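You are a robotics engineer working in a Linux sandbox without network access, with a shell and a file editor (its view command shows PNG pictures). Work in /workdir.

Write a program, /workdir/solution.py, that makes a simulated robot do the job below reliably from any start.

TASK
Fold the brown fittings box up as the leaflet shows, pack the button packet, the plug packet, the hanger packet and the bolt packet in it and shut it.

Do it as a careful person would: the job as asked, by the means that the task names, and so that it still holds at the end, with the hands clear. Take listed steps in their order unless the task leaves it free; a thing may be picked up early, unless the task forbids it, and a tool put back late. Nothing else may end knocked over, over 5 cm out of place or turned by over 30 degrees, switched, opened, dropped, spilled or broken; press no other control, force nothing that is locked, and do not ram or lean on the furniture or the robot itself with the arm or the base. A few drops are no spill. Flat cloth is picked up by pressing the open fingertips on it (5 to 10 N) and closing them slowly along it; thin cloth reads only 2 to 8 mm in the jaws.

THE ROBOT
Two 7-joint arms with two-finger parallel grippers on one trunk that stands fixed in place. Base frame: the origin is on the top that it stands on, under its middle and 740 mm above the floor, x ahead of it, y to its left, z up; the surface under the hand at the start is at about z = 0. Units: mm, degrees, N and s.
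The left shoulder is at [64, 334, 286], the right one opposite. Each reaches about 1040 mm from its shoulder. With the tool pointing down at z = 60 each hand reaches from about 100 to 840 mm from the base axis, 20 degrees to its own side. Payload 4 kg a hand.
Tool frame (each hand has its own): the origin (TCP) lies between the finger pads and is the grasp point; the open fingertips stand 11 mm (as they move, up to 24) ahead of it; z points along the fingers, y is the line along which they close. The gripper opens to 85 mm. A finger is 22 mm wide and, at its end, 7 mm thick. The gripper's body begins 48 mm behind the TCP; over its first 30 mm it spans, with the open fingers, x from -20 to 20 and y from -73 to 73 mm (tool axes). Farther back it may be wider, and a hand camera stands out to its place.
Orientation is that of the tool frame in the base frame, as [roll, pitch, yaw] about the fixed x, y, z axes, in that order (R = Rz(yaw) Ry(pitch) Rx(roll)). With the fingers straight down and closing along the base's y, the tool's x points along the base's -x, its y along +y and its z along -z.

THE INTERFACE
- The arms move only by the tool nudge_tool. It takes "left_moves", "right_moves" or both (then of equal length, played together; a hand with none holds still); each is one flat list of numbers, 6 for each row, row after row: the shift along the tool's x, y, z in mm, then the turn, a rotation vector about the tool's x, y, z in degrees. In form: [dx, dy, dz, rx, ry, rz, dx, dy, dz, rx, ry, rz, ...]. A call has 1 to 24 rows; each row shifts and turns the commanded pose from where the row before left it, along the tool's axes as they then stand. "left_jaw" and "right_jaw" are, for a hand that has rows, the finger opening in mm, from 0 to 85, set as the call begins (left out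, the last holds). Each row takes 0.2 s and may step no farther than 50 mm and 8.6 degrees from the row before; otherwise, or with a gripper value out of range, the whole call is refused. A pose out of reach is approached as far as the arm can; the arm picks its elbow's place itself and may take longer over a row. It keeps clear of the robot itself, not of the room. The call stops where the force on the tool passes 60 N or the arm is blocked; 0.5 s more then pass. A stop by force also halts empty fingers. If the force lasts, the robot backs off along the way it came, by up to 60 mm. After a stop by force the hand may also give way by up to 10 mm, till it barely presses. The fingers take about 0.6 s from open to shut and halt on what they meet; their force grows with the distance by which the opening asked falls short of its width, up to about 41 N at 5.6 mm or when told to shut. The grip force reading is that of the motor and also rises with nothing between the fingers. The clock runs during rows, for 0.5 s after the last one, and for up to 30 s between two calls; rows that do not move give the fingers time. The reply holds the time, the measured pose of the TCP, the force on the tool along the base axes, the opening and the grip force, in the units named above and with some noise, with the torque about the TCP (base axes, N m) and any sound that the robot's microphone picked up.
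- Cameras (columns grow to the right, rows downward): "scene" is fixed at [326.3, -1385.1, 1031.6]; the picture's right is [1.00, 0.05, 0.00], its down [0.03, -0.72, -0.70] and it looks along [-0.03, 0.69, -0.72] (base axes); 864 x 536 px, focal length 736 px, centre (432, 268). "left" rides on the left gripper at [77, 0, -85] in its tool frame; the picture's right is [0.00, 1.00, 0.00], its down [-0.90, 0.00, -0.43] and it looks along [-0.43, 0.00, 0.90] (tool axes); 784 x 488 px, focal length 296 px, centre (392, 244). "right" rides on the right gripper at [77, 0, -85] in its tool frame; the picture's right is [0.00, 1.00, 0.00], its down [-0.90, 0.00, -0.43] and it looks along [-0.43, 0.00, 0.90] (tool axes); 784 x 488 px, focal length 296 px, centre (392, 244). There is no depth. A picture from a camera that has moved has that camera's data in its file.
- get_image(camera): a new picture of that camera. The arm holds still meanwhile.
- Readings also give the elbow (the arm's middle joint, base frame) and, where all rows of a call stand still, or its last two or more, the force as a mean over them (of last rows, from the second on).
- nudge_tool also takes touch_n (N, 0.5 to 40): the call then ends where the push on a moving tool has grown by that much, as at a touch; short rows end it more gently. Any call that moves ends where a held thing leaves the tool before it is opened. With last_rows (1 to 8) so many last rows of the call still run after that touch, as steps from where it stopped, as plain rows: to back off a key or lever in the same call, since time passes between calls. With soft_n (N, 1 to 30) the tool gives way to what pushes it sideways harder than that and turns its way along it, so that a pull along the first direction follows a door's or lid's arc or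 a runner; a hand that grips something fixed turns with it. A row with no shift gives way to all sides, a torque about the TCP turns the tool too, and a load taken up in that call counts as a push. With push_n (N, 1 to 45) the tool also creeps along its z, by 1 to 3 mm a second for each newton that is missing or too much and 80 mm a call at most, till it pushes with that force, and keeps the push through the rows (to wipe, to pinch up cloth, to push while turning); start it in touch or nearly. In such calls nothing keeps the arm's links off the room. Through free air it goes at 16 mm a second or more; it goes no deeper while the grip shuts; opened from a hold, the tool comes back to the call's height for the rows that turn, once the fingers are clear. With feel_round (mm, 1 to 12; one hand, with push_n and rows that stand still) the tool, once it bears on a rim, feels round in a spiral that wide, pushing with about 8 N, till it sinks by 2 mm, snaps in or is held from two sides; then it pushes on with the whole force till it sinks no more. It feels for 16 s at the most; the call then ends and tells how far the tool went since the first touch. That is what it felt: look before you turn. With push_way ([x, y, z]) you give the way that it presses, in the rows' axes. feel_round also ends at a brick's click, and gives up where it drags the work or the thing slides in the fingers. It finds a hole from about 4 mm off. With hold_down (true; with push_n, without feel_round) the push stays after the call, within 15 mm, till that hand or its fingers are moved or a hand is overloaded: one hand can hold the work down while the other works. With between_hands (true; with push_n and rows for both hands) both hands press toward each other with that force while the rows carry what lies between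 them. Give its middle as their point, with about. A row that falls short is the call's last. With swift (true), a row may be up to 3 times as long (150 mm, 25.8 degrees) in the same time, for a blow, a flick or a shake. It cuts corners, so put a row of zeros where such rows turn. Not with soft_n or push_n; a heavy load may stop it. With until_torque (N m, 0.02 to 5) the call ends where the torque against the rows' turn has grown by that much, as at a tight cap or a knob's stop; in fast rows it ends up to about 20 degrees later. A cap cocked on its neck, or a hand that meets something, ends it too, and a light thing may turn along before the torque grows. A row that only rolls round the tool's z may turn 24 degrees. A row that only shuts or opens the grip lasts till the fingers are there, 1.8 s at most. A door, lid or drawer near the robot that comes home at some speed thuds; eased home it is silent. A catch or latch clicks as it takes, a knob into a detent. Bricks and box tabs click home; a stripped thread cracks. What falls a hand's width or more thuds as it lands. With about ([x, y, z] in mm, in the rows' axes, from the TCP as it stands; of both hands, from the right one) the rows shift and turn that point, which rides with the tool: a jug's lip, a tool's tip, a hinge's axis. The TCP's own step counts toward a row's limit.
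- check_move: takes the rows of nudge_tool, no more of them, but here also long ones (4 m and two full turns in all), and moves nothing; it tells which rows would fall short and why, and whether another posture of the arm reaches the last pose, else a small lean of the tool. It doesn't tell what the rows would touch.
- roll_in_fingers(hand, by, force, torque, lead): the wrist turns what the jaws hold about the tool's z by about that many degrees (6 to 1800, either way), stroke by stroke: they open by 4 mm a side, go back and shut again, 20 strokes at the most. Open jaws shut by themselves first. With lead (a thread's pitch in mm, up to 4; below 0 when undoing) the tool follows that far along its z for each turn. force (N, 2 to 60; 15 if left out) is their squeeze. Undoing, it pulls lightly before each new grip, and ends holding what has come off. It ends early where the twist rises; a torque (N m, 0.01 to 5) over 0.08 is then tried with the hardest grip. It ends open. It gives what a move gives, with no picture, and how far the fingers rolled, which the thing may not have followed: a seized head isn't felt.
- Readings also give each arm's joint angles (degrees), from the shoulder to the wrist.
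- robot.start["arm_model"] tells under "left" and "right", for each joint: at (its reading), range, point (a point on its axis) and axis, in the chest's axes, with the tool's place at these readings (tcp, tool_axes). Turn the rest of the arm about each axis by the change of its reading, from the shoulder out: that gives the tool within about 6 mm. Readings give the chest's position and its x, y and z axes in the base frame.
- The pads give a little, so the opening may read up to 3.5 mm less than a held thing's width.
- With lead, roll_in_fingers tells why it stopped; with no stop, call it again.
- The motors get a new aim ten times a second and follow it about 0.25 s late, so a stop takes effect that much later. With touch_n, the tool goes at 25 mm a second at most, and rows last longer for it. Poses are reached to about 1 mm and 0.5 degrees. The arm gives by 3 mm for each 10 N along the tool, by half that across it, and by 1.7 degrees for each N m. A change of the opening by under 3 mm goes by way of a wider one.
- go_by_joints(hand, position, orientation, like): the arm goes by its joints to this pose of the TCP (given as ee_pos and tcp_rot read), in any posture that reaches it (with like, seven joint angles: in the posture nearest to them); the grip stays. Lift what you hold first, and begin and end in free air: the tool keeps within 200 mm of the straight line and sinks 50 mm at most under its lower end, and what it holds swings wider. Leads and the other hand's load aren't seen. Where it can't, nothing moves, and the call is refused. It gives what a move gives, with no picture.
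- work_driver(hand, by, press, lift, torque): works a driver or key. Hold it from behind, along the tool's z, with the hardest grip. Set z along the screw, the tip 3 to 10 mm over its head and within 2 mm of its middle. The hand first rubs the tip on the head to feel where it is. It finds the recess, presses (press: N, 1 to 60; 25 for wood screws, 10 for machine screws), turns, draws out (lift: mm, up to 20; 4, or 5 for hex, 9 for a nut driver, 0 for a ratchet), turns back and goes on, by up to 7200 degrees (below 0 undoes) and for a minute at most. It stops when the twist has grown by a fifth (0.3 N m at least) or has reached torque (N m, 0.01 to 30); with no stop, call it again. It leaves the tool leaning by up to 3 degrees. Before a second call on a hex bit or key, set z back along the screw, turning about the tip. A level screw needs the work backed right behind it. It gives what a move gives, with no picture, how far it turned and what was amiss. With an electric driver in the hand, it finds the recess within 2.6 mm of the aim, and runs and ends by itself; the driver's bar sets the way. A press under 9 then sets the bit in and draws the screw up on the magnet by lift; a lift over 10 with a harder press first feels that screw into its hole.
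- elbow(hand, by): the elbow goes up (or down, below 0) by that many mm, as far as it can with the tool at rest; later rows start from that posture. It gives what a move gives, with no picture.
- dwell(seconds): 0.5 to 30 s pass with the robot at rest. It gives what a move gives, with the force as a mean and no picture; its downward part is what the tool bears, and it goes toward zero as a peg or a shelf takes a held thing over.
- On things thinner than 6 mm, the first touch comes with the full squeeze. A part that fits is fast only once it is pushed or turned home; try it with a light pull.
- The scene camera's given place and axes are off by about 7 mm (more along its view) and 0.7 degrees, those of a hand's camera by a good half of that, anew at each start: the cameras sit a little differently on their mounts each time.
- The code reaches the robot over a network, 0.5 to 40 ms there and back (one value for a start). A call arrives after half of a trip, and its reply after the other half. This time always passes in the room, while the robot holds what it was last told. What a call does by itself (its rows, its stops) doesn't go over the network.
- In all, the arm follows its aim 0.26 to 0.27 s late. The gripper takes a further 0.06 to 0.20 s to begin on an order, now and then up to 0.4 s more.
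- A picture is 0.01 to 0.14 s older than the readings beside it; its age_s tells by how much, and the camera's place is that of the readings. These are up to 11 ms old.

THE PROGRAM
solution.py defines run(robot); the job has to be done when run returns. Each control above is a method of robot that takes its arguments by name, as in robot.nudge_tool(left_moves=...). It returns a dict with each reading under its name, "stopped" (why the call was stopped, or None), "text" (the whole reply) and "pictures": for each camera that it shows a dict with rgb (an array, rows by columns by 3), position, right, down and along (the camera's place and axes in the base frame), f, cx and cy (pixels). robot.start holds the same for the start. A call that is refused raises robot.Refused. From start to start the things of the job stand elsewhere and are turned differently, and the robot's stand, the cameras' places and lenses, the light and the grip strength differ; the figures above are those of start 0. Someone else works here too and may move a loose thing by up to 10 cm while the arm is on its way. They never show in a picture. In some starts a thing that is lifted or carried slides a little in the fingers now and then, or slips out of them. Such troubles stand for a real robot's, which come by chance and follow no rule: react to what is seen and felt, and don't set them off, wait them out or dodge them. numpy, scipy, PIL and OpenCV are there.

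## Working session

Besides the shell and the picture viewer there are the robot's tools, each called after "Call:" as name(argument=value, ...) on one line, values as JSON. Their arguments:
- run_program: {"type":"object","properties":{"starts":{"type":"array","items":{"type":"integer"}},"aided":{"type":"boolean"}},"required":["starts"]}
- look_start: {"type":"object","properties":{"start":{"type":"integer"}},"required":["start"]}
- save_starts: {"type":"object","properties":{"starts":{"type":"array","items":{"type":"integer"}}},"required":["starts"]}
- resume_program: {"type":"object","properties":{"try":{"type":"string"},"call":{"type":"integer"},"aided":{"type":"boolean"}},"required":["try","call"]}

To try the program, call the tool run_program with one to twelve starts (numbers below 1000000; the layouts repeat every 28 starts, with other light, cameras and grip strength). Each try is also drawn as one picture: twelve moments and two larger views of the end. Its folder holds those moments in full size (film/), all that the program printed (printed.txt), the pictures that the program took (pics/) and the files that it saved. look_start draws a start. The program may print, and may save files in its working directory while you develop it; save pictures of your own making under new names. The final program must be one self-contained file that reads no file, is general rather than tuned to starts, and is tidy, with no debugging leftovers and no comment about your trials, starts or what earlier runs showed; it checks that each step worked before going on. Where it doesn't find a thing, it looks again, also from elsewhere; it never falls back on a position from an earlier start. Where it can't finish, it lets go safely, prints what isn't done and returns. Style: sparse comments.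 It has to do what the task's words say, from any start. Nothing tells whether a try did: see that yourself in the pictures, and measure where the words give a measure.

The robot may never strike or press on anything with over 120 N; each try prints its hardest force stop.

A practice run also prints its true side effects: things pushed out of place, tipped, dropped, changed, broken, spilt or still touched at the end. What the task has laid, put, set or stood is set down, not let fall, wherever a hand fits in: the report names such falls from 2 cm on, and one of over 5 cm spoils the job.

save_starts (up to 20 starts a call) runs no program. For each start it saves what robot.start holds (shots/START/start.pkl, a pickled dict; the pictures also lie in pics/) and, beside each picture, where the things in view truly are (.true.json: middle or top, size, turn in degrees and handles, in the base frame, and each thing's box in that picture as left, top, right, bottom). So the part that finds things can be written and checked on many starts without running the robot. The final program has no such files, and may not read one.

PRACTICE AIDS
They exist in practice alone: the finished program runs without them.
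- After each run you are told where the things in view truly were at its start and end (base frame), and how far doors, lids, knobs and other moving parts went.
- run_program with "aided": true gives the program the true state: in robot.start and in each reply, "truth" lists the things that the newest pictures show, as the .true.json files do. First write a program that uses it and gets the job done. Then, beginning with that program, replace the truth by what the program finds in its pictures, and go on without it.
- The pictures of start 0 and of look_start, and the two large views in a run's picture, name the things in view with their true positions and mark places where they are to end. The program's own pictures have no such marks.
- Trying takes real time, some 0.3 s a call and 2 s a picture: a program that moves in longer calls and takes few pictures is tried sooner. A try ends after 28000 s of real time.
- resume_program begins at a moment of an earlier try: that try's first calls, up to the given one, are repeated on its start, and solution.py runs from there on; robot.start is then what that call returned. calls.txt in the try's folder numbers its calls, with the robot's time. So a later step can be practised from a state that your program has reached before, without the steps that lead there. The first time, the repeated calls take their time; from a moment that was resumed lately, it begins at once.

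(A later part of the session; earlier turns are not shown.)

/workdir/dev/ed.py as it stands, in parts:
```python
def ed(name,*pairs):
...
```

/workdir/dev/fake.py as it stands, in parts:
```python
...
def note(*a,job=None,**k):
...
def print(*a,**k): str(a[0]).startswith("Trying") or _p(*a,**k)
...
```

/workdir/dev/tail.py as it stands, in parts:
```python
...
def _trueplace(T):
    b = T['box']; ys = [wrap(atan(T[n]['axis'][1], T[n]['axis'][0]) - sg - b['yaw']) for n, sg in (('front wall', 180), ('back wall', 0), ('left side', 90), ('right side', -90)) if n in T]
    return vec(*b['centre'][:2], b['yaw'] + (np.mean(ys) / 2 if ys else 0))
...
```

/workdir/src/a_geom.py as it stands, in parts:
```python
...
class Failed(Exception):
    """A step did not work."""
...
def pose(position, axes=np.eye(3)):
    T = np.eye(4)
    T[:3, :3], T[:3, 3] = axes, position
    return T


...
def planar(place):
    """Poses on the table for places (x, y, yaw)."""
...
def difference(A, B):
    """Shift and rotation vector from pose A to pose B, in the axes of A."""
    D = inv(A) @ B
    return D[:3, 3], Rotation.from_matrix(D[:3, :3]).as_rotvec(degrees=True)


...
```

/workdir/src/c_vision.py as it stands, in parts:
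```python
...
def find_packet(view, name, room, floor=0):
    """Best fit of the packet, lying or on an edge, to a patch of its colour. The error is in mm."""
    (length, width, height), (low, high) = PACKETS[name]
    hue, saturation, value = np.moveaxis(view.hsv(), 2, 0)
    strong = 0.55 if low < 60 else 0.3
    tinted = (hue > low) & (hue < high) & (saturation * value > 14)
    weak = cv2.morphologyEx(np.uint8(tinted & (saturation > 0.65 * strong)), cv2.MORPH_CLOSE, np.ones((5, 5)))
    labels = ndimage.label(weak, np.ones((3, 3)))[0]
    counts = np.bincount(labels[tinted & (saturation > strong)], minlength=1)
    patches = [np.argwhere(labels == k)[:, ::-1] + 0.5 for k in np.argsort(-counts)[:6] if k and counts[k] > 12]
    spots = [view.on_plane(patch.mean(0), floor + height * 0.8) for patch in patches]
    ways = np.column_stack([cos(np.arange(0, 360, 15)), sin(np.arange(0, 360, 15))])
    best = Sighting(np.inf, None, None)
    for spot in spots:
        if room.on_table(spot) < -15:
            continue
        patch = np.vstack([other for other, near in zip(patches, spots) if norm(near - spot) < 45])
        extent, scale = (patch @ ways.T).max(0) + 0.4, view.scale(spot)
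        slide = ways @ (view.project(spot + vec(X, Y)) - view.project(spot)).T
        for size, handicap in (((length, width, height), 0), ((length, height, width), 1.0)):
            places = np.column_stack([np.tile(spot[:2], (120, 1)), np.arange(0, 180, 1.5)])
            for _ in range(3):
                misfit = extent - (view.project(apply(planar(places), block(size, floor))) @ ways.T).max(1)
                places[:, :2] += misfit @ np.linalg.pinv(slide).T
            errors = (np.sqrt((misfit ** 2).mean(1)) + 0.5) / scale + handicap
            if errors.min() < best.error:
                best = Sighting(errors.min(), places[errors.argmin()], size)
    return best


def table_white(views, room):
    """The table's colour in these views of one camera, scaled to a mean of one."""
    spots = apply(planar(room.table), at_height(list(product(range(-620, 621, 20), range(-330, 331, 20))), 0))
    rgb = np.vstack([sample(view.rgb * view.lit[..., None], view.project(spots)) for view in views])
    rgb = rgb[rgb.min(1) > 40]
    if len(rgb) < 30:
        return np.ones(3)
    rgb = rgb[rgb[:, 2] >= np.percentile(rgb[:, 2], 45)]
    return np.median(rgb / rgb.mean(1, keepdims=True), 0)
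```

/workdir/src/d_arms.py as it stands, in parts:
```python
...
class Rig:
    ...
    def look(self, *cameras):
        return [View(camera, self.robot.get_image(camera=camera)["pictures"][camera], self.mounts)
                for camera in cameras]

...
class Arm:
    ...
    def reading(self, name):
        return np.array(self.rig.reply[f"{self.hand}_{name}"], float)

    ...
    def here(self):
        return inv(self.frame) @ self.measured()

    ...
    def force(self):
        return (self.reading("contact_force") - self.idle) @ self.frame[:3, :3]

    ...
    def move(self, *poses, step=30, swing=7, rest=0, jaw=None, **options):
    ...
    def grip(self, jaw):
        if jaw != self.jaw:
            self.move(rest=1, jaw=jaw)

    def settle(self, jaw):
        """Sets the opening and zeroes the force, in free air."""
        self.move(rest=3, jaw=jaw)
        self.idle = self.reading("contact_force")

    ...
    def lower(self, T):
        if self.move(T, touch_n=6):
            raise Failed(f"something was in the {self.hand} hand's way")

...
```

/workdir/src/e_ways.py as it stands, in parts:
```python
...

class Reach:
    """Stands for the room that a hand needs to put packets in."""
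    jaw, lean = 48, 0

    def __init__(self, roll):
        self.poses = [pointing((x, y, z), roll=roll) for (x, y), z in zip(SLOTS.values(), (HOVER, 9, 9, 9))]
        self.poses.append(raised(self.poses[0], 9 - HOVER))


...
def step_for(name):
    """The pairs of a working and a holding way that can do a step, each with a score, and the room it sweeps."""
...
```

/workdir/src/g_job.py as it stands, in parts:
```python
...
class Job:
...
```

```bash
cd /workdir && cat > dev/clk.py <<'E'
import glob,re,sys
for f in sorted(glob.glob('runs/0[56][0-9]_*/log.txt')):
    if int(f[5:8])<58: continue
    st={};out=None;err=''
    for l in open(f):
        for k,v in re.findall(r'(\w+)=(-?\d+)',l): st[k]=int(v)
        s=lambda:'%d/%d/%d(%d)'%(st.get('fw',0),st.get('wt',0),st.get('iw',0),st.get('fw',0)+st.get('wt',0)+st.get('iw',0))
        if l.startswith('== inner'): out=[f[5:].split('/')[0].replace('_start',':')]
        elif out is not None:
            t=l.split()
            if t[0]=='with': out.append(t[1][0]+t[2])
            if t[0]=='check_box': err=re.search(r'ERR \[(.*?)\]',l); err=err[1].split()[1] if err else ''
            if t[:2]==['roll','0'] or t[0]=='pump': out.append(('ey'+err+' ' if t[0]=='roll' else 'P ')+'w'+t[t.index('w')+1]+' Fz'+t[t.index('F')+3]+' '+s())
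            if t[0]=='HEARD': out.append('H%d'%l.count('click'))
            if t[0]=='click': out.append('c z'+t[6]+' '+s())
            if t[0] in('==','FAILED','END','park'): print(*out, 'FAIL' if t[0]=='FAILED' else ''); out=None
E
python3 dev/clk.py | cut -c1-190
```

```text
058:0 ey-0.7 w9.8 Fz4 90/70/110(270) H2 c z56 90/81/99(270) 
058:11 H2 ey2.2 w9.6 Fz0 90/79/100(269) c z56 90/81/98(269) 
058:14 H2 ey0.6 w9.8 Fz4 90/80/100(270) c z60 90/84/95(269) 
058:17 H2 ey-1.9 w9.6 Fz1 90/80/99(269) c z60 90/82/97(269) 
058:24 ey-0.6 w9.6 Fz11 90/69/110(269) H2 c z60 90/83/97(270) 
058:3 ey0.2 w9.9 Fz5 90/73/108(271) H2 c z56 90/83/96(269) 
058:4 ey0.7 w9.2 Fz8 90/70/110(270) H2 c z59 90/81/98(269) 
058:5 FAIL
058:5 FAIL
058:5 FAIL
058:6 FAIL
058:6 FAIL
058:6 ey-0.8 w9.8 Fz5 90/69/111(270) H2 c z56 90/80/99(269) 
058:7 FAIL
058:7 FAIL
058:7 FAIL
058:8 ey-1.2 w9.8 Fz3 90/71/109(270) H2 c z56 90/81/98(269) 
060:0 r-18 ey1.8 w9.5 Fz6 90/71/109(270) H2 c z60 90/83/96(269) 
060:1 r0 ey0.8 w18.2 Fz6 90/73/97(260) c z57 90/70/107(267) c z58 90/70/107(267) c z58 90/70/107(267) FAIL
060:1 r0 ey0.2 w9.8 Fz3 90/69/111(270) H2 c z56 90/82/98(270) 
060:13 r18 ey-0.1 w9.8 Fz6 90/72/108(270) H2 c z59 90/82/98(270) 
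060:14 r-18 FAIL
060:14 r-18 ey1.2 w9.5 Fz6 90/69/111(270) H2 c z59 90/90/90(270) 
060:18 r0 ey0.6 w9.8 Fz3 90/70/110(270) H2 c z56 90/84/95(269) 
060:19 r0 ey1.0 w9.5 Fz5 90/69/109(268) H2 c z56 90/83/96(269) 
060:21 r0 ey-0.4 w9.5 Fz4 90/71/109(270) H2 c z56 90/82/97(269) 
060:25 r0 ey0.6 w9.8 Fz5 90/70/111(271) H2 c z56 90/83/96(269) 
060:5 r-18 FAIL
060:5 r0 ey2.3 w9.9 Fz5 90/71/108(269) H2 c z56 90/82/97(269) 
060:6 r-18 FAIL
060:6 r0 ey1.9 w9.6 Fz6 90/70/111(271) H2 c z56 90/83/96(269) 
060:7 r-18 FAIL
060:7 r-18 ey0.2 w9.5 Fz8 90/70/110(270) H2 c z59 90/84/95(269) 
061:10 r-18 ey1.5 w9.9 Fz6 90/73/108(271) H2 c z59 90/90/89(269) 
061:12 r0 ey1.2 w9.7 Fz6 90/72/109(271) H2 c z56 90/83/96(269) 
061:16 r0 ey1.6 w9.5 Fz7 90/72/108(270) H2 c z56 90/82/98(270) 
061:2 r-18 ey-1.0 w9.6 Fz10 90/69/110(269) H2 c z59 90/85/94(269) 
061:20 r-18 ey4.1 w9.6 Fz4 90/71/108(269) H2 c z59 90/89/90(269) 
061:22 r-18 FAIL
061:22 r-18 ey1.7 w10.0 Fz5 90/71/110(271) H2 c z60 90/85/94(269) 
061:23 l0 ey3.0 w9.8 Fz4 90/72/109(271) H2 c z56 90/85/94(269) 
061:26 r-18 ey1.9 w9.8 Fz6 90/72/108(270) H2 c z59 90/87/92(269) 
061:37 r18 ey2.0 w9.6 Fz6 90/72/108(270) H2 c z59 90/90/89(269) 
061:41 r18 ey-1.0 w9.6 Fz5 90/72/108(270) H2 c z59 90/82/98(270) 
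061:46 r0 ey3.1 w9.5 Fz4 90/72/108(270) H2 c z56 90/84/96(270) 
061:49 r-18 ey2.3 w10.2 Fz3 90/71/108(269) H2 c z59 90/86/93(269) 
064:2 r-18 ey-0.8 w10.0 Fz9 90/69/111(270) c z61 90/69/108(267) c z61 90/69/108(267) c z61 90/69/108(267) FAIL
064:2 r-18 ey-0.1 w9.7 Fz3 90/74/104(268) H2 c z59 90/84/95(269) 
064:24 l0 ey3.2 w9.7 Fz11 90/69/111(270) H2 c z56 90/84/96(270) 
064:31 r-18 ey-0.4 w9.7 Fz4 90/69/111(270) H2 c z60 90/83/96(269) 
064:39 r-18 ey2.9 w9.3 Fz6 90/69/111(270) c z61 90/69/109(268) c z61 90/69/109(268) c z61 90/69/109(268) FAIL
064:39 r-18 ey3.2 w9.6 Fz6 90/60/120(270) c z69 43/31/82(156) c z67 40/34/82(156) c z61 44/39/84(167) FAIL
064:39 r0 ey2.9 w9.6 Fz2 90/57/123(270) c z56 31/41/79(151) c z55 28/34/87(149) FAIL
064:39 r0 FAIL
064:39 r0 ey2.8 w9.9 Fz4 90/57/122(269) c z65 51/21/89(161) c z61 51/21/92(164) c z63 55/21/90(166) FAIL
064:39 r0 ey3.2 w9.6 Fz-1 90/57/122(269) c z55 33/40/81(154) c z54 29/37/85(151) c z62 40/32/81(153) FAIL
064:39 r0 ey2.4 w9.9 Fz2 89/57/120(266) c z53 28/44/80(152) c z52 25/37/88(150) c z57 47/29/94(170) FAIL
064:39 r0 ey3.1 w9.6 Fz0 91/57/121(269) c z66 50/22/88(160) c z62 55/24/90(169) FAIL
064:39 r0 ey2.6 w9.5 Fz2 89/58/122(269) c z54 29/46/77(152) c z54 27/39/84(150) FAIL
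064:52 l0 ey-0.7 w10.0 Fz5 90/71/108(269) H2 c z56 90/85/95(270) 
064:62 r-18 ey0.7 w9.7 Fz8 90/76/104(270) H2 c z59 90/82/97(269) 
064:65 r18 ey-2.6 w9.8 Fz6 89/71/108(268) H2 c z59 89/88/91(268) 
```

```bash
cd /workdir && cat build exp dev/ed.py; cat dev/x_back.py | head -30; ls runs/064_start39/*.pkl; sed -n 345,366p runs/064_start39/calls.txt | cut -c1-150
```

```text
#!/usr/bin/env python3
# build [final] [until=name] [fails=n] [state=RUN:CALL]
import sys,glob,re
a=dict((x.split('=')+[1])[:2] for x in sys.argv[1:])
s=''.join(open(f).read() for f in sorted(glob.glob('/workdir/src/[a-y]_*.py')))
if 'final' in a: s=''.join(l for l in s.splitlines(True) if not l.lstrip().startswith('note('))
else:
    st,c=None,0
    if 'state' in a:
        r,c=a['state'].split(':'); st=open(glob.glob(f'/workdir/runs/{r}/state{c}.pkl')[0],'rb').read()
    s+=f"\n\nUNTIL={a.get('until')!r}; MAXFAIL={a.get('fails',4)}; CALL0={c}; STATE={st!r}\n"+open('/workdir/dev/tail.py').read()
compile(s,'s','exec'); open('/workdir/solution.py','w').write(s); print(len(s.splitlines()),'lines')
#!/bin/bash
# exp FILE [build args]
f=$1; shift; cd /workdir; ./build "$@" && cat $f >> solution.py
def ed(name,*pairs):
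    import glob
    p=glob.glob(f'/workdir/src/{name}_*.py')[0]; s=open(p).read()
    for a,b in zip(pairs[::2],pairs[1::2]):
        if isinstance(a,tuple):
            i=s.index(a[0]); j=s.index(a[1],i+1) if a[1] else len(s); s=s[:i]+b+s[j:]
        else:
            assert s.count(a)==1,(s.count(a),a); s=s.replace(a,b)
    open(p,'w').write(s)
def _run(robot):
    job=Job(robot); note("start",job=job)
    arm,other=job.arms['right'],job.arms['left']
    for a in (arm,other): a.jaw=a.ordered_jaw=0
    job.rig.look('scene')
    arm.frame=other.frame=planar(_trueplace(_S['truth']))
    ways={o[1] for o in step_for('back').options}
    way=min(ways,key=lambda w:norm(difference(w.poses[1],arm.here())))
    note(way.name,way.lean,difference(way.poses[1],arm.here()),arm=arm); note('hold',arm=other)
    arm.frame=arm.measured()@inv(way.poses[1])
    for k in range(7):
        arm.move(*map(way.lifted,8*k+np.array([2,4,6,8]))); job.rig.look('scene')
        note('lift',8*k+8,arm=arm); note('   hold',arm=other)
    arm.dwell(2); job.rig.look('scene'); note('end',arm=arm)
    arm.grip(30); arm.move(way.poses[-1]); job.rig.look('scene'); note('free',arm=arm)
runs/064_start39/fits.pkl
runs/064_start39/state113.pkl
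runs/064_start39/state145.pkl
runs/064_start39/state175.pkl
runs/064_start39/state194.pkl
runs/064_start39/state226.pkl
runs/064_start39/state255.pkl
runs/064_start39/state285.pkl
runs/064_start39/state312.pkl
runs/064_start39/state374.pkl
runs/064_start39/state433.pkl
runs/064_start39/state445.pkl
runs/064_start39/state46.pkl
runs/064_start39/state501.pkl
runs/064_start39/state542.pkl
runs/064_start39/state555.pkl
runs/064_start39/state619.pkl
runs/064_start39/state684.pkl
runs/064_start39/state695.pkl
runs/064_start39/state759.pkl
runs/064_start39/state820.pkl
runs/064_start39/state831.pkl
runs/064_start39/state95.pkl
345 745.0 s nudge_tool
346 746.1 s nudge_tool
347 747.3 s nudge_tool
348 749.0 s nudge_tool
349 750.2 s nudge_tool
350 751.9 s nudge_tool
351 753.7 s nudge_tool
352 754.8 s nudge_tool
353 756.0 s nudge_tool
354 756.8 s nudge_tool
355 759.1 s nudge_tool
356 759.9 s nudge_tool
357 760.6 s nudge_tool
358 763.0 s nudge_tool
359 763.7 s nudge_tool
360 764.7 s nudge_tool
361 766.9 s nudge_tool
362 767.7 s nudge_tool
363 768.7 s nudge_tool
364 769.9 s nudge_tool
365 772.2 s nudge_tool
366 772.3 s get_image
```

```bash
cd /workdir && cp -r src /tmp/src_064 && cat > dev/x_seat.py <<'E'
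def _run(robot):
    job=Job(robot); note("start",job=job)
    arm,other=job.arms['right'],job.arms['left']
    for a in (arm,other): a.jaw=a.ordered_jaw=0
    job.rig.look('scene')
    arm.frame=other.frame=planar(_trueplace(_S['truth']))@pose(Y*2.5)
    ways={o[1] for o in step_for('inner').options}
    way=min(ways,key=lambda w:norm(difference(w.poses[-1],arm.here())[1]))
    at=way.pad.at
    def n(*a): job.rig.look('scene'); note(*a,arm=arm)
    n('begin')
    arm.move(way.poses[-1]); arm.settle(25)
    arm.move(at(91.2,75,25,0)); arm.lower(at(91.2,24,25,0)); n('low')
    arm.grip(0); n('shut')
    for z in (22,20,18,16,14,12,10):
        arm.move(at(83.7,z,10,0),step=1,rest=2); n('down',z)
        if norm(arm.force())>35: break
    arm.grip(25); n('open')
E
./exp dev/x_seat.py
```

```text
2139 lines
```

Call:
resume_program(try="064_start39", call=363, aided=true)

```text
start 39: the program ran to its end; ended at 789 s after 25 calls; force stops 0; side effects: fittings box right side is still touched; picture: runs/065_start39/film.png
truly, at the start (base frame, mm): brown fittings box middle [304.0, -366.0, 2.0], turned 30.0 degrees; button packet middle [448.0, -570.0, 10.0], turned 35.0 degrees; brown fittings box inside top [303.0, -365.0, 3.0], turned 30.0 degrees; plug packet middle [539.0, -445.0, 9.0], turned -71.0 degrees; hanger packet middle [609.0, -669.0, 9.0], turned -121.0 degrees; bolt packet middle [489.0, -632.0, 9.0], turned -109.0 degrees; box leaflet middle [421.0, -62.0, 133.0], turned -53.0 degrees; brown fittings box right lid wing middle [284.0, -129.0, 2.0], turned to 0.0 degrees (shut 90.0, open 0.0); brown fittings box inner wall middle [388.0, -511.0, 2.0], turned to -0.0 degrees (shut 90.0, open 0.0); brown fittings box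 wall top middle [373.0, -486.0, 2.0], turned to -0.0 degrees (shut 90.0, open 0.0); brown fittings box front wall middle [358.0, -460.0, 2.0], turned to -0.0 degrees (shut 90.0, open 0.0); brown fittings box right back ear middle [347.0, -217.0, 2.0], turned to 0.0 degrees (shut 90.0, open 0.0); brown fittings box left front ear middle [260.0, -516.0, 2.0], turned to -0.0 degrees (shut 90.0, open 0.0); brown fittings box lid flap middle [148.0, -99.0, 2.0], turned to 0.0 degrees (shut 90.0, open 0.0); brown fittings box right front ear middle [455.0, -402.0, 2.0], turned to -0.0 degrees (shut 90.0, open 0.0); brown fittings box lid middle [197.0, -184.0, 2.0], turned to 0.0 degrees (shut 90.0, open 0.0)
truly, at the end (base frame, mm): brown fittings box middle [294.0, -360.0, 2.0], turned 38.0 degrees; button packet middle [698.0, -580.0, 10.0], turned 0.0 degrees; brown fittings box inside top [293.0, -359.0, 3.0], turned 38.0 degrees; plug packet middle [696.0, -339.0, 9.0], turned -179.0 degrees; hanger packet middle [609.0, -669.0, 9.0], turned -121.0 degrees; bolt packet middle [600.0, -760.0, 9.0], turned 180.0 degrees; brown fittings box wall top middle [343.0, -422.0, 56.0], turned to 74.6 degrees (shut 90.0, open 0.0); brown fittings box inner wall middle [341.0, -419.0, 30.0], turned to 104.3 degrees (shut 90.0, open 0.0); brown fittings box front wall middle [345.0, -424.0, 28.0], turned to 89.7 degrees (shut 90.0, open 0.0); brown fittings box right side middle [362.0, -306.0, 28.0], turned to 89.7 degrees (shut 90.0, open 0.0); brown fittings box right front ear middle [388.0, -386.0, 28.0], turned to 89.6 degrees (shut 90.0, open 0.0); brown fittings box right back ear middle [290.0, -263.0, 28.0], turned to 88.5 degrees (shut 90.0, open 0.0); brown fittings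 box left side middle [226.0, -414.0, 28.0], turned to 88.5 degrees (shut 90.0, open 0.0); brown fittings box back wall middle [227.0, -275.0, 2.0], turned to -0.1 degrees (shut 90.0, open 0.0); brown fittings box left back ear middle [200.0, -334.0, 29.0], turned to 88.2 degrees (shut 90.0, open 0.0); brown fittings box right lid wing middle [242.0, -128.0, 2.0], turned to 0.1 degrees (shut 90.0, open 0.0)
truly, parts that move: brown fittings box right lid wing turns from 90 (shut) to 0 (open) degrees: 0 at the start, 0 to 0.1 on the way, 0.1 at the end; brown fittings box inner wall turns from 90 (shut) to 0 (open) degrees: -0 at the start, -0 to 111.4 on the way, 104.3 at the end; brown fittings box wall top turns from 90 (shut) to 0 (open) degrees: -0 at the start, -0.1 to 96.3 on the way, 74.6 at the end; brown fittings box front wall turns from 90 (shut) to 0 (open) degrees: -0 at the start, -0 to 91.2 on the way, 89.7 at the end; brown fittings box right back ear turns from 90 (shut) to 0 (open) degrees: 0 at the start, -0.1 to 152 on the way, 88.5 at the end; brown fittings box left front ear turns from 90 (shut) to 0 (open) degrees: -0 at the start, -1.5 to 134.2 on the way, 89.6 at the end; brown fittings box lid flap turns from 90 (shut) to 0 (open) degrees: 0 at the start, 0 to 0 on the way, 0 at the end; brown fittings box right front ear turns from 90 (shut) to 0 (open) degrees: -0 at the start, -0 to 131.4 on the way, 89.6 at the end
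```

```bash
cd /workdir; ./lg 065 39 '1,40p' 170
```

```text
start
begin 0 -81 108 e 0 0 0 F -1 0 0 w 0.0 fw=90 iw=108 lbe=88 lfe=90 ls=88 rbe=88 rfe=90 rs=90 wt=70 box [0.0 -2.5 -0.0]
low -1 -78 29 e -1 1 1 F -1 -1 0 w 24.7 box [0.0 -2.5 -0.0]
shut -1 -79 29 e -1 0 1 F -1 -3 -1 w 9.2 box [0.4 -0.3 -0.2]
down 22 -1 -79 29 e -1 -1 3 F -3 0 5 w 9.2 box [1.2 -0.9 -0.2]
down 20 -1 -79 29 e -1 0 5 F -5 -3 7 w 9.2 box [1.2 -0.9 -0.2]
down 18 -1 -79 29 e 0 0 7 F -7 -2 20 w 9.2 box [1.8 -0.1 -0.2]
down 16 0 -79 28 e 0 0 8 F -5 -1 26 w 9.2 wt=72 box [1.8 -0.1 -0.2]
down 14 0 -79 28 e 0 0 10 F -4 0 30 w 9.2 box [1.2 -0.9 -0.2]
down 12 0 -79 28 e 0 0 12 F -5 -2 32 w 9.2 box [1.8 -0.1 -0.2]
down 10 0 -79 28 e 0 0 14 F -7 -3 38 w 9.2 iw=106 wt=74 box [1.8 -0.1 -0.2]
open -1 -80 28 e -1 -1 14 F -1 0 0 w 25.1 iw=104 box [0.0 -2.5 -0.0]
END t 789.4 cpu 1
```

```bash
cd /workdir && python3 - <<'E'
s=open('dev/x_seat.py').read()
s=s[:s.index("    arm.move(at(91.2,75,25,0)); arm.lower")]+'''    arm.move(at(91.2,75,25,0)); arm.lower(at(91.2,30,25,0)); n('low')
    arm.grip(7); n('shut')
    for z in (24,18,12,6):
        arm.move(at(83.7,z,10,0),step=1,rest=2); n('down',z,arm.reading('grip_force'))
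        if norm(arm.force())>35: break
    arm.grip(25); n('open')
    arm.move(at(91.2, 75, 25, 0)); arm.grip(0)
    arm.move(at(76.5, 62, 0, 0)); arm.move(at(76.5, 46, 0, 0), step=2, touch_n=24); n('click')
'''
open('dev/x_seat.py','w').write(s)
E
./exp dev/x_seat.py
```

```text
2139 lines
```

Call:
resume_program(try="064_start39", call=363, aided=true)

```text
start 39: the program ran to its end; ended at 792 s after 24 calls; force stops 0; side effects: fittings box inner is still touched; fittings box right side is still touched; fittings box roll is still touched; picture: runs/066_start39/film.png
truly, at the start (base frame, mm): brown fittings box middle [304.0, -366.0, 2.0], turned 30.0 degrees; button packet middle [448.0, -570.0, 10.0], turned 35.0 degrees; brown fittings box inside top [303.0, -365.0, 3.0], turned 30.0 degrees; plug packet middle [539.0, -445.0, 9.0], turned -71.0 degrees; hanger packet middle [609.0, -669.0, 9.0], turned -121.0 degrees; bolt packet middle [489.0, -632.0, 9.0], turned -109.0 degrees; box leaflet middle [421.0, -62.0, 133.0], turned -53.0 degrees; brown fittings box right lid wing middle [284.0, -129.0, 2.0], turned to 0.0 degrees (shut 90.0, open 0.0); brown fittings box inner wall middle [388.0, -511.0, 2.0], turned to -0.0 degrees (shut 90.0, open 0.0); brown fittings box wall top middle [373.0, -486.0, 2.0], turned to -0.0 degrees (shut 90.0, open 0.0); brown fittings box front wall middle [358.0, -460.0, 2.0], turned to -0.0 degrees (shut 90.0, open 0.0); brown fittings box right back ear middle [347.0, -217.0, 2.0], turned to 0.0 degrees (shut 90.0, open 0.0); brown fittings box left front ear middle [260.0, -516.0, 2.0], turned to -0.0 degrees (shut 90.0, open 0.0); brown fittings box lid flap middle [148.0,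 -99.0, 2.0], turned to 0.0 degrees (shut 90.0, open 0.0); brown fittings box right front ear middle [455.0, -402.0, 2.0], turned to -0.0 degrees (shut 90.0, open 0.0); brown fittings box lid middle [197.0, -184.0, 2.0], turned to 0.0 degrees (shut 90.0, open 0.0)
truly, at the end (base frame, mm): brown fittings box middle [296.0, -361.0, 2.0], turned 39.0 degrees; button packet middle [698.0, -580.0, 10.0], turned 0.0 degrees; brown fittings box inside top [295.0, -360.0, 3.0], turned 39.0 degrees; plug packet middle [696.0, -339.0, 9.0], turned -179.0 degrees; hanger packet middle [609.0, -669.0, 9.0], turned -121.0 degrees; bolt packet middle [600.0, -760.0, 9.0], turned 180.0 degrees; brown fittings box wall top middle [345.0, -423.0, 55.0], turned to 80.9 degrees (shut 90.0, open 0.0); brown fittings box right side middle [363.0, -307.0, 29.0], turned to 89.9 degrees (shut 90.0, open 0.0); brown fittings box inner wall middle [343.0, -420.0, 29.0], turned to 98.3 degrees (shut 90.0, open 0.0); brown fittings box front wall middle [347.0, -425.0, 28.0], turned to 89.5 degrees (shut 90.0, open 0.0); brown fittings box right back ear middle [291.0, -264.0, 29.0], turned to 88.5 degrees (shut 90.0, open 0.0); brown fittings box right front ear middle [389.0, -387.0, 28.0], turned to 89.6 degrees (shut 90.0, open 0.0); brown fittings box left front ear middle [300.0, -459.0, 29.0], turned to 89.6 degrees (shut 90.0, open 0.0); brown fittings box left side middle [228.0, -416.0, 29.0], turned to 88.8 degrees (shut 90.0, open 0.0); brown fittings box back wall middle [228.0, -277.0, 2.0], turned to -0.5 degrees (shut 90.0, open 0.0); brown fittings box left back ear middle [201.0, -336.0, 29.0], turned to 88.2 degrees (shut 90.0, open 0.0)
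truly, parts that move: brown fittings box right lid wing turns from 90 (shut) to 0 (open) degrees: 0 at the start, 0 to 0 on the way, 0 at the end; brown fittings box inner wall turns from 90 (shut) to 0 (open) degrees: -0 at the start, -0 to 111.1 on the way, 98.3 at the end; brown fittings box wall top turns from 90 (shut) to 0 (open) degrees: -0 at the start, -0 to 81.2 on the way, 80.9 at the end; brown fittings box front wall turns from 90 (shut) to 0 (open) degrees: -0 at the start, -0 to 90.3 on the way, 89.5 at the end; brown fittings box right back ear turns from 90 (shut) to 0 (open) degrees: 0 at the start, 0 to 88.5 on the way, 88.5 at the end; brown fittings box left front ear turns from 90 (shut) to 0 (open) degrees: -0 at the start, -0 to 89.9 on the way, 89.6 at the end; brown fittings box lid flap turns from 90 (shut) to 0 (open) degrees: 0 at the start, 0 to 0 on the way, 0 at the end; brown fittings box right front ear turns from 90 (shut) to 0 (open) degrees: -0 at the start, -0 to 89.9 on the way, 89.6 at the end
```

```bash
cd /workdir; ./lg 066 39 '1,40p' 170
```

```text
start
begin 0 -81 108 e 0 0 0 F -1 0 0 w 0.0 fw=90 iw=108 lbe=88 lfe=90 ls=88 rbe=88 rfe=90 rs=90 wt=70 box [0.0 -2.5 -0.0]
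low -1 -78 35 e -1 1 1 F 0 0 0 w 24.7 box [0.0 -2.5 -0.0]
shut -1 -79 35 e -1 -1 1 F -2 -3 0 w 9.1 iw=111 box [0.4 -0.3 -0.2]
down 24 [20] -1 -79 35 e -1 0 7 F -7 -3 19 w 9.1 box [0.4 -0.3 -0.2]
HEARD click, click
down 18 [21] -1 -79 33 e -1 -1 11 F -7 -2 32 w 9.7 iw=100 wt=80 box [1.2 -0.9 -0.2]
down 12 [22] 0 -79 29 e 0 0 13 F -6 -2 32 w 9.7 box [1.2 -0.9 -0.2]
down 6 [21] 1 -80 23 e 1 -1 13 F -3 0 31 w 9.7 box [1.2 -0.9 -0.2]
open 1 -80 23 e 1 -1 13 F -1 0 -1 w 25.7 iw=98 box [0.0 -2.5 -0.0]
click 1 -73 54 e 1 3 4 F 1 8 11 w 0.0 box [1.0 -4.5 0.9]
END t 792.1 cpu 1
```

```bash
cd /workdir && python3 - <<'E'
exec(open('/workdir/dev/ed.py').read())
ed('e', ('''        arm.grip(25)
        arm.move(at(91.2, 75, 25, 0))
''','''class Reach:'''), '''        for _ in range(3):
            self.seat(arm)
            if arm.rig.clicks >= clicks + 2:
                break
        arm.move(self.poses[-1])
        if arm.rig.clicks < 2:
            raise Failed("the tabs didn't click home")

    def seat(self, arm):
        """Strokes the inner wall down between lightly shut fingers, then presses on its top."""
        at = partial(self.pad.at, lean=0)
        arm.grip(25)
        arm.lower(at(91.2, 30, 25))
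        arm.grip(7)
        arm.move(at(83.7, 12, 10), step=1, rest=2)
        note("  stroke", arm.rig.clicks, arm=arm)
        arm.move(arm.here(), step=4)
        arm.grip(25)
        arm.move(at(91.2, 75, 25))
        arm.grip(0)
        arm.move(at(77.5, 62, 0))
        arm.move(at(77.5, 46, 0), step=2, touch_n=24)
        note("  click", arm.rig.clicks, arm=arm)
        arm.move(at(78.7, 75, 0))


''')
E
./lg 064 50 '1,400p' 200 | grep -n -E "^(park|FAILED|==|REFUSED|refused|packet hanger|picked|put|HEARD)" | tail -42 | cut -c1-230; cat src/a_geom.py | sed -n 120,249p
```

```text
275:refused right 1 [-9.4 16 1.0 123 6.0 57 6.1] [-11 28 0.0 135 1.5 59 0.7] [60 15 0.6 109 -0.4 56 0.8]
276:REFUSED go_by_joints it found no way there; nothing moved
277:refused right 2 [-17 20 0.4 125 -1.9 59 2.3] [-11 28 0.0 135 1.5 59 0.7] [60 15 0.6 109 -0.4 56 0.8]
278:REFUSED go_by_joints it found no way there; nothing moved
279:refused right 4 [-19 27 0.9 128 -0.4 57 -1.1] [-11 28 0.0 135 1.5 59 0.7] [60 15 0.6 109 -0.4 56 0.8]
280:REFUSED go_by_joints it found no way there; nothing moved
281:refused right 4 [-11 25 0.4 122 -3.2 55 1.0] [-11 28 0.0 135 1.5 59 0.7] [60 15 0.6 109 -0.4 56 0.8]
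282:REFUSED go_by_joints it found no way there; nothing moved
283:refused right 4 [-12 22 0.8 130 -4.8 56 -1.0] [-11 28 0.0 135 1.5 59 0.7] [60 15 0.6 109 -0.4 56 0.8]
284:REFUSED go_by_joints it found no way there; nothing moved
285:refused right 1 [-12 22 0.8 130 -4.8 56 -1.0] [-11 28 0.0 135 1.5 59 0.7] [60 15 0.6 109 -0.4 56 0.8]
286:REFUSED go_by_joints it found no way there; nothing moved
287:refused right 2 [-9.5 26 -0.7 128 -7.2 58 -2.5] [-11 28 0.0 135 1.5 59 0.7] [60 15 0.6 109 -0.3 56 0.8]
288:REFUSED go_by_joints it found no way there; nothing moved
289:refused right 4 [-15 25 0.2 134 -12 54 -14] [-11 28 0.0 135 1.5 59 0.7] [60 15 0.6 109 -0.4 56 0.8]
290:REFUSED go_by_joints it found no way there; nothing moved
291:refused right 2 [-8.2 28 -0.1 130 -8.4 54 -4.1] [-11 28 0.0 135 1.5 59 0.7] [60 15 0.6 109 -0.3 56 0.8]
292:REFUSED go_by_joints it found no way there; nothing moved
293:refused right 2 [0.3 28 0.0 131 -2.3 59 -1.3] [-11 28 0.0 135 1.5 59 0.7] [60 15 0.6 109 -0.3 56 0.8]
294:FAILED the right arm found no way call 582 t 1031.1 cpu 105 travel < travel < hover < aim_at_packet
299:packet hanger (1.89 [126 -354 81] (70 18 40))
301:REFUSED go_by_joints it found no way there; nothing moved
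302:refused right 1 [-70 13 1.7 104 -0.7 63 72] [-12 28 0.0 135 2.0 59 0.9] [60 15 0.6 109 -0.4 56 0.8]
303:REFUSED go_by_joints it found no way there; nothing moved
304:refused right 2 [-27 21 0.0 129 -1.1 67 7.3] [-12 28 0.0 135 2.0 59 0.9] [60 15 0.6 109 -0.3 56 0.8]
305:REFUSED go_by_joints it found no way there; nothing moved
306:refused right 4 [-23 25 0.5 127 9.6 70 5.8] [-12 28 0.0 135 2.0 59 0.9] [60 15 0.6 109 -0.3 56 0.8]
307:REFUSED go_by_joints it found no way there; nothing moved
308:refused right 4 [-19 27 0.4 126 8.2 69 0.0] [-12 28 0.0 135 2.0 59 0.9] [60 15 0.6 109 -0.3 56 0.8]
309:REFUSED go_by_joints it found no way there; nothing moved
310:refused right 4 [-16 30 0.5 134 13 54 0.7] [-12 28 0.0 135 2.0 59 0.9] [60 15 0.6 109 -0.3 56 0.8]
311:REFUSED go_by_joints it found no way there; nothing moved
312:refused right 1 [-16 30 0.5 134 13 54 0.7] [-12 28 0.0 135 2.0 59 0.9] [60 15 0.6 109 -0.3 56 0.8]
313:REFUSED go_by_joints it found no way there; nothing moved
314:refused right 2 [-14 26 0.5 130 16 57 1.1] [-12 28 0.0 135 2.0 59 0.9] [60 15 0.6 109 -0.3 56 0.8]
315:REFUSED go_by_joints it found no way there; nothing moved
316:refused right 3 [-14 22 -1.2 134 5.7 58 -0.4] [-12 28 0.0 135 2.0 59 0.9] [60 15 0.6 109 -0.3 56 0.8]
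317:REFUSED go_by_joints it found no way there; nothing moved
318:refused right 4 [-4.3 18 -0.3 130 8.1 56 -4.2] [-12 28 0.0 135 2.0 59 0.9] [60 15 0.6 109 -0.3 56 0.8]
319:REFUSED go_by_joints it found no way there; nothing moved
320:refused right 5 [-7.6 27 0.8 130 -1.6 57 -6.5] [-12 28 0.0 135 2.0 59 0.9] [60 15 0.6 109 -0.3 56 0.8]
321:FAILED the right arm found no way call 612 t 1066.7 cpu 110 travel < travel < hover < aim_at_packet
    corners = np.asarray(corners, float)
    following = np.roll(corners, -1, 0)
    sense = np.sign((corners[:, 0] * following[:, 1] - corners[:, 1] * following[:, 0]).sum())
    points, normals = [], []
    for a, b in zip(corners, following):
        n = max(1, round(norm(b - a) / spacing))
        points += [vec(*(a + (b - a) * (k + 0.5) / n), 0) for k in range(n)]
        normals += [sense * unit(vec(b[1] - a[1], a[0] - b[0], 0))] * n
    return np.array(points), np.array(normals)


def rectangle(x0, x1, y0, y1):
    return [(x0, y0), (x1, y0), (x1, y1), (x0, y1)]


def at_height(corners, z):
    return np.column_stack([corners, np.full(len(corners), float(z))])


def segment_distance(points, a, b):
    along = np.clip(dot(points - a, b - a) / dot(b - a, b - a), 0, 1)
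    off = points - a - along[..., None] * (b - a)
    return np.sqrt(dot(off, off))


# ---------------------------------------------------------------- the robot's build

UPPER_ARM, FOREARM, WRIST = 420.8, 314.3, 309.5
SHOULDER = {hand: vec(60, 330 * MIRROR[hand], 285.8) for hand in HANDS}
TRUNK = [(vec(60, 330, 0), vec(60, 330, 290), 50), (vec(60, -330, 0), vec(60, -330, 290), 50),
         (vec(0, 0, 0), vec(0, 0, 50), 48), (vec(-95, 0, 90), vec(45, 0, 80), 38),
         (vec(0, 0, 90), vec(-240, 0, 990), 20)]


def tip_length(jaw):
    """How far the fingertips stand ahead of the TCP."""
    return np.sqrt(57.5 ** 2 - (jaw / 2 - 5.7) ** 2) - 33


@cache
def hand_spheres(jaw):
    """Spheres (x, y, z, radius) that fill a hand, the four of the fingertips first."""
    tip = tip_length(jaw)
    paired = [(0, jaw / 2, tip - 12, 12), (0, jaw / 2 + 2, tip - 30, 13), (0, 14 + 0.47 * jaw, -28, 19),
              (0, 30 + 0.3 * jaw, -48, 19), (0, 45 + 0.13 * jaw, -70, 20), (0, 30, -92, 24), (62, 24, -157, 27)]
    single = [(0, 0, -55, 22), (-44, 0, -103, 26), (80, 0, -102, 26), (0, 0, -112, 40), (0, 0, -155, 45),
              (0, 0, -205, 43), (0, 0, -255, 46), (0, 0, -WRIST, 54)]
    return np.array([(x, y * s, z, r) for x, y, z, r in paired for s in (1, -1)] + single)


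class Posture:
    """An arm, elbow up, at one tool pose or at an array of them."""

    def __init__(self, hand, T, jaw=0):
        self.hand, self.T, self.spheres = hand, T, hand_spheres(round(jaw))
        self.radii = self.spheres[:, 3]
        self.wrist = T[..., :3, 3] - WRIST * T[..., :3, 2]
        d = self.wrist - SHOULDER[hand]
        self.span, self.radius = norm(d, axis=-1), norm(d[..., :2], axis=-1)
        span = np.clip(self.span, 120, UPPER_ARM + FOREARM - 0.1)
        self.pitch = atan(self.radius, d[..., 2]) - corner_angle(UPPER_ARM, span, FOREARM)
        self.bend, self.out = 180 - corner_angle(UPPER_ARM, FOREARM, span), unit(d * vec(1, 1, 0))
        upper = self.out * sin(self.pitch)[..., None] + Z * cos(self.pitch)[..., None]
        self.elbow = SHOULDER[hand] + UPPER_ARM * upper

    @property
    def reach(self):
        return norm(self.T[..., :2, 3] - SHOULDER[self.hand][:2], axis=-1)

    @cached_property
    def centres(self):
        return apply(self.T, self.spheres[:, :3])

    @cached_property
    def joints(self):
        ez, ey, m = unit(self.wrist - self.elbow), np.cross(Z, self.out), MIRROR[self.hand]
        x, y, z = (self.T[..., :3, k] for k in range(3))
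        return np.stack([-m * atan(self.out[..., 1], self.out[..., 0]), self.pitch, 0 * self.pitch, self.bend,
                         m * atan(dot(ey, z), dot(np.cross(ey, ez), z)),
                         np.degrees(np.arccos(np.clip(dot(ez, z), -1, 1))), m * atan(-dot(ez, y), dot(ez, x))], -1)

    def limb_spheres(self):
        shoulder, elbow, wrist = SHOULDER[self.hand], self.elbow[..., None, :], self.wrist[..., None, :]
        upper = shoulder + (elbow - shoulder) * vec(0.45, 0.65, 0.85, 1)[:, None]
        fore = elbow + (wrist - elbow) * vec(0.25, 0.5, 0.75)[:, None]
        return np.concatenate([upper, fore], -2), vec(50, 50, 55, 65, 50, 45, 45)

    def range_margin(self):
        """Room left to the ends of the arm's reach and joints, a degree counting as 3 mm.

        The wrist has to stay bent inward: rows that take it through straight throw the elbow sideways."""
        q = np.abs(self.joints)
        return np.min([self.span - 250, 728 - self.span, self.radius - 150, 3 * (165 - q[..., 0]),
                       3 * (113 - q[..., 5]), 3 * (q[..., 5] * (cos(q[..., 4]) + 0.25) - 13),
                       3 * (168 - q[..., 6])], 0)

    def gap(self, other):
        """Clearance from the other arm."""
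        apart = self.centres[..., :, None, :] - other.centres[..., None, :, :]
        hands = (np.sqrt(dot(apart, apart)) - self.radii[:, None] - other.radii).min((-1, -2))
        return np.minimum(hands, self.limb_gap(other))

    def limb_gap(self, other):
        gaps = []
        for a, b in ((self, other), (other, self)):
            centres, radii = a.limb_spheres()
            knots = [SHOULDER[b.hand], b.elbow, b.wrist, b.wrist + 200 * b.T[..., :3, 2]]
            for p, q in zip(knots, knots[1:]):
                gaps.append((segment_distance(centres, p[..., None, :], q[..., None, :]) - radii).min(-1) - 62)
        return np.min(gaps, 0)


def forward(hand, joints):
    """Tool poses for rows of joint angles."""
    q, m = joints.T, MIRROR[hand]
    upper = Rotation.from_euler("ZY", np.column_stack([-m * q[0], q[1]]), degrees=True)
    fore = upper * Rotation.from_euler("ZY", np.column_stack([m * q[2], q[3]]), degrees=True)
    end = fore * Rotation.from_euler("ZYZ", np.column_stack([m * q[4], q[5], m * q[6] + 180]), degrees=True)
    T = np.tile(np.eye(4), (len(joints), 1, 1))
    T[:, :3, :3] = end.as_matrix()
    T[:, :3, 3] = SHOULDER[hand] + upper.apply(Z * UPPER_ARM) + fore.apply(Z * FOREARM) + end.apply(Z * WRIST)
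    return T


def pointing(tip, toward=0, lean=0, roll=0, jaw=0):
    """Fingertips at tip, the hand leaning toward an azimuth, its camera that way turned on by roll."""
    down = tool(Z * tip_length(jaw), -Z, -Y)
    return pose(tip) @ turn(Z, toward) @ turn(Y, lean) @ turn(Z, roll) @ down
```

```bash
cd /workdir && ./lg 064 50 '1,270p' 170 | grep -n -E "^(park|FAILED|==|packet hanger|picked|put|HEARD)" | tail -28 | cut -c1-180; cat dev/rec.py
```

```text
38:park plug right 20.3 [-100 -640 0.0] 20.3 0
39:picked plug 0 -1 2 e 0 -1 2 F -1 0 1 w 62.4 box [-303 24 84]
40:put plug 0 -1 6 e 0 0 0 F 1 -1 0 w 62.4 box [237 501 180]
41:== (left [239 -100 172]) call 140 t 361.6 cpu 65
45:== (side 1) call 156 t 391.0 cpu 66
57:== (ear -1 -1) call 191 t 449.9 cpu 67
67:== (ear 1 1) call 222 t 507.8 cpu 69
77:== (ear -1 1) call 254 t 568.1 cpu 70
87:packet hanger (1.19 [10 156 123] (70 40 18))
88:park hanger right 22.0 [-220 -640 0.0] 22.0 0
89:picked hanger 0 0 5 e 0 0 0 F 0 1 0 w 40.4 box [-334 -52 50]
90:FAILED stopped in row 6 (right hand): the held thing left the tool call 294 t 647.3 cpu 72 play < move < shift_packet < park
97:packet hanger (1.32 [10 156 122] (70 40 18))
104:packet hanger (1.26 [10 155 122] (70 40 18))
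105:park hanger right 22.0 [-20 -740 0.0] 22.0 0
106:picked hanger -1 0 5 e -1 0 1 F -1 -1 1 w 40.1 box [-332 -61 51]
107:HEARD thud
108:FAILED stopped (right hand): the held thing left the tool call 343 t 731.8 cpu 77 jump < travel < shift_packet < park
112:packet hanger (2.74 [129 -354 81] (70 18 40))
146:FAILED the right arm found no way call 413 t 849.2 cpu 83 travel < travel < hover < aim_at_packet
153:packet hanger (1.94 [126 -352 81] (70 18 40))
175:FAILED the right arm found no way call 447 t 887.2 cpu 87 travel < travel < hover < aim_at_packet
182:packet hanger (1.95 [126 -352 81] (70 18 40))
207:FAILED the right arm found no way call 486 t 927.6 cpu 92 travel < travel < hover < aim_at_packet
214:packet hanger (1.88 [126 -353 81] (70 18 40))
236:FAILED the right arm found no way call 518 t 963.6 cpu 96 travel < travel < hover < aim_at_packet
243:packet hanger (1.95 [125 -351 81] (70 18 40))
268:FAILED the right arm found no way call 560 t 1009.5 cpu 101 travel < travel < hover < aim_at_packet
# rec.py RUN START a b hand
import sys,pickle,numpy as np
def recs(r,s):
    f=open(f'/workdir/runs/{r}_start{s}/rec.bin','rb')
    while True:
        try: yield pickle.load(f)
        except EOFError: return
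if __name__=='__main__':
    r,s,a,b,h=sys.argv[1:6]; g=lambda v:' '.join('%.0f'%x for x in v)
    for c,n,k,x in recs(r,s):
        if int(a)<=c<=int(b):
            mv=np.reshape(k.get(h+'_moves',[]),(-1,6))
            print(c,n[:5],x['time'],len(mv),g(mv.sum(0)),{q:(np.round(np.array(v,float),2).tolist()) for q,v in k.items() if 'moves' not in q and q not in('hand','like','position','orientation')},'p',x[h+'_ee_pos'],'F',g(x[h+'_contact_force']),'w',x[h+'_gripper_width'],'q',g(x[h+'_joint angles']),(x['stopped'] or '')[-30:])
```

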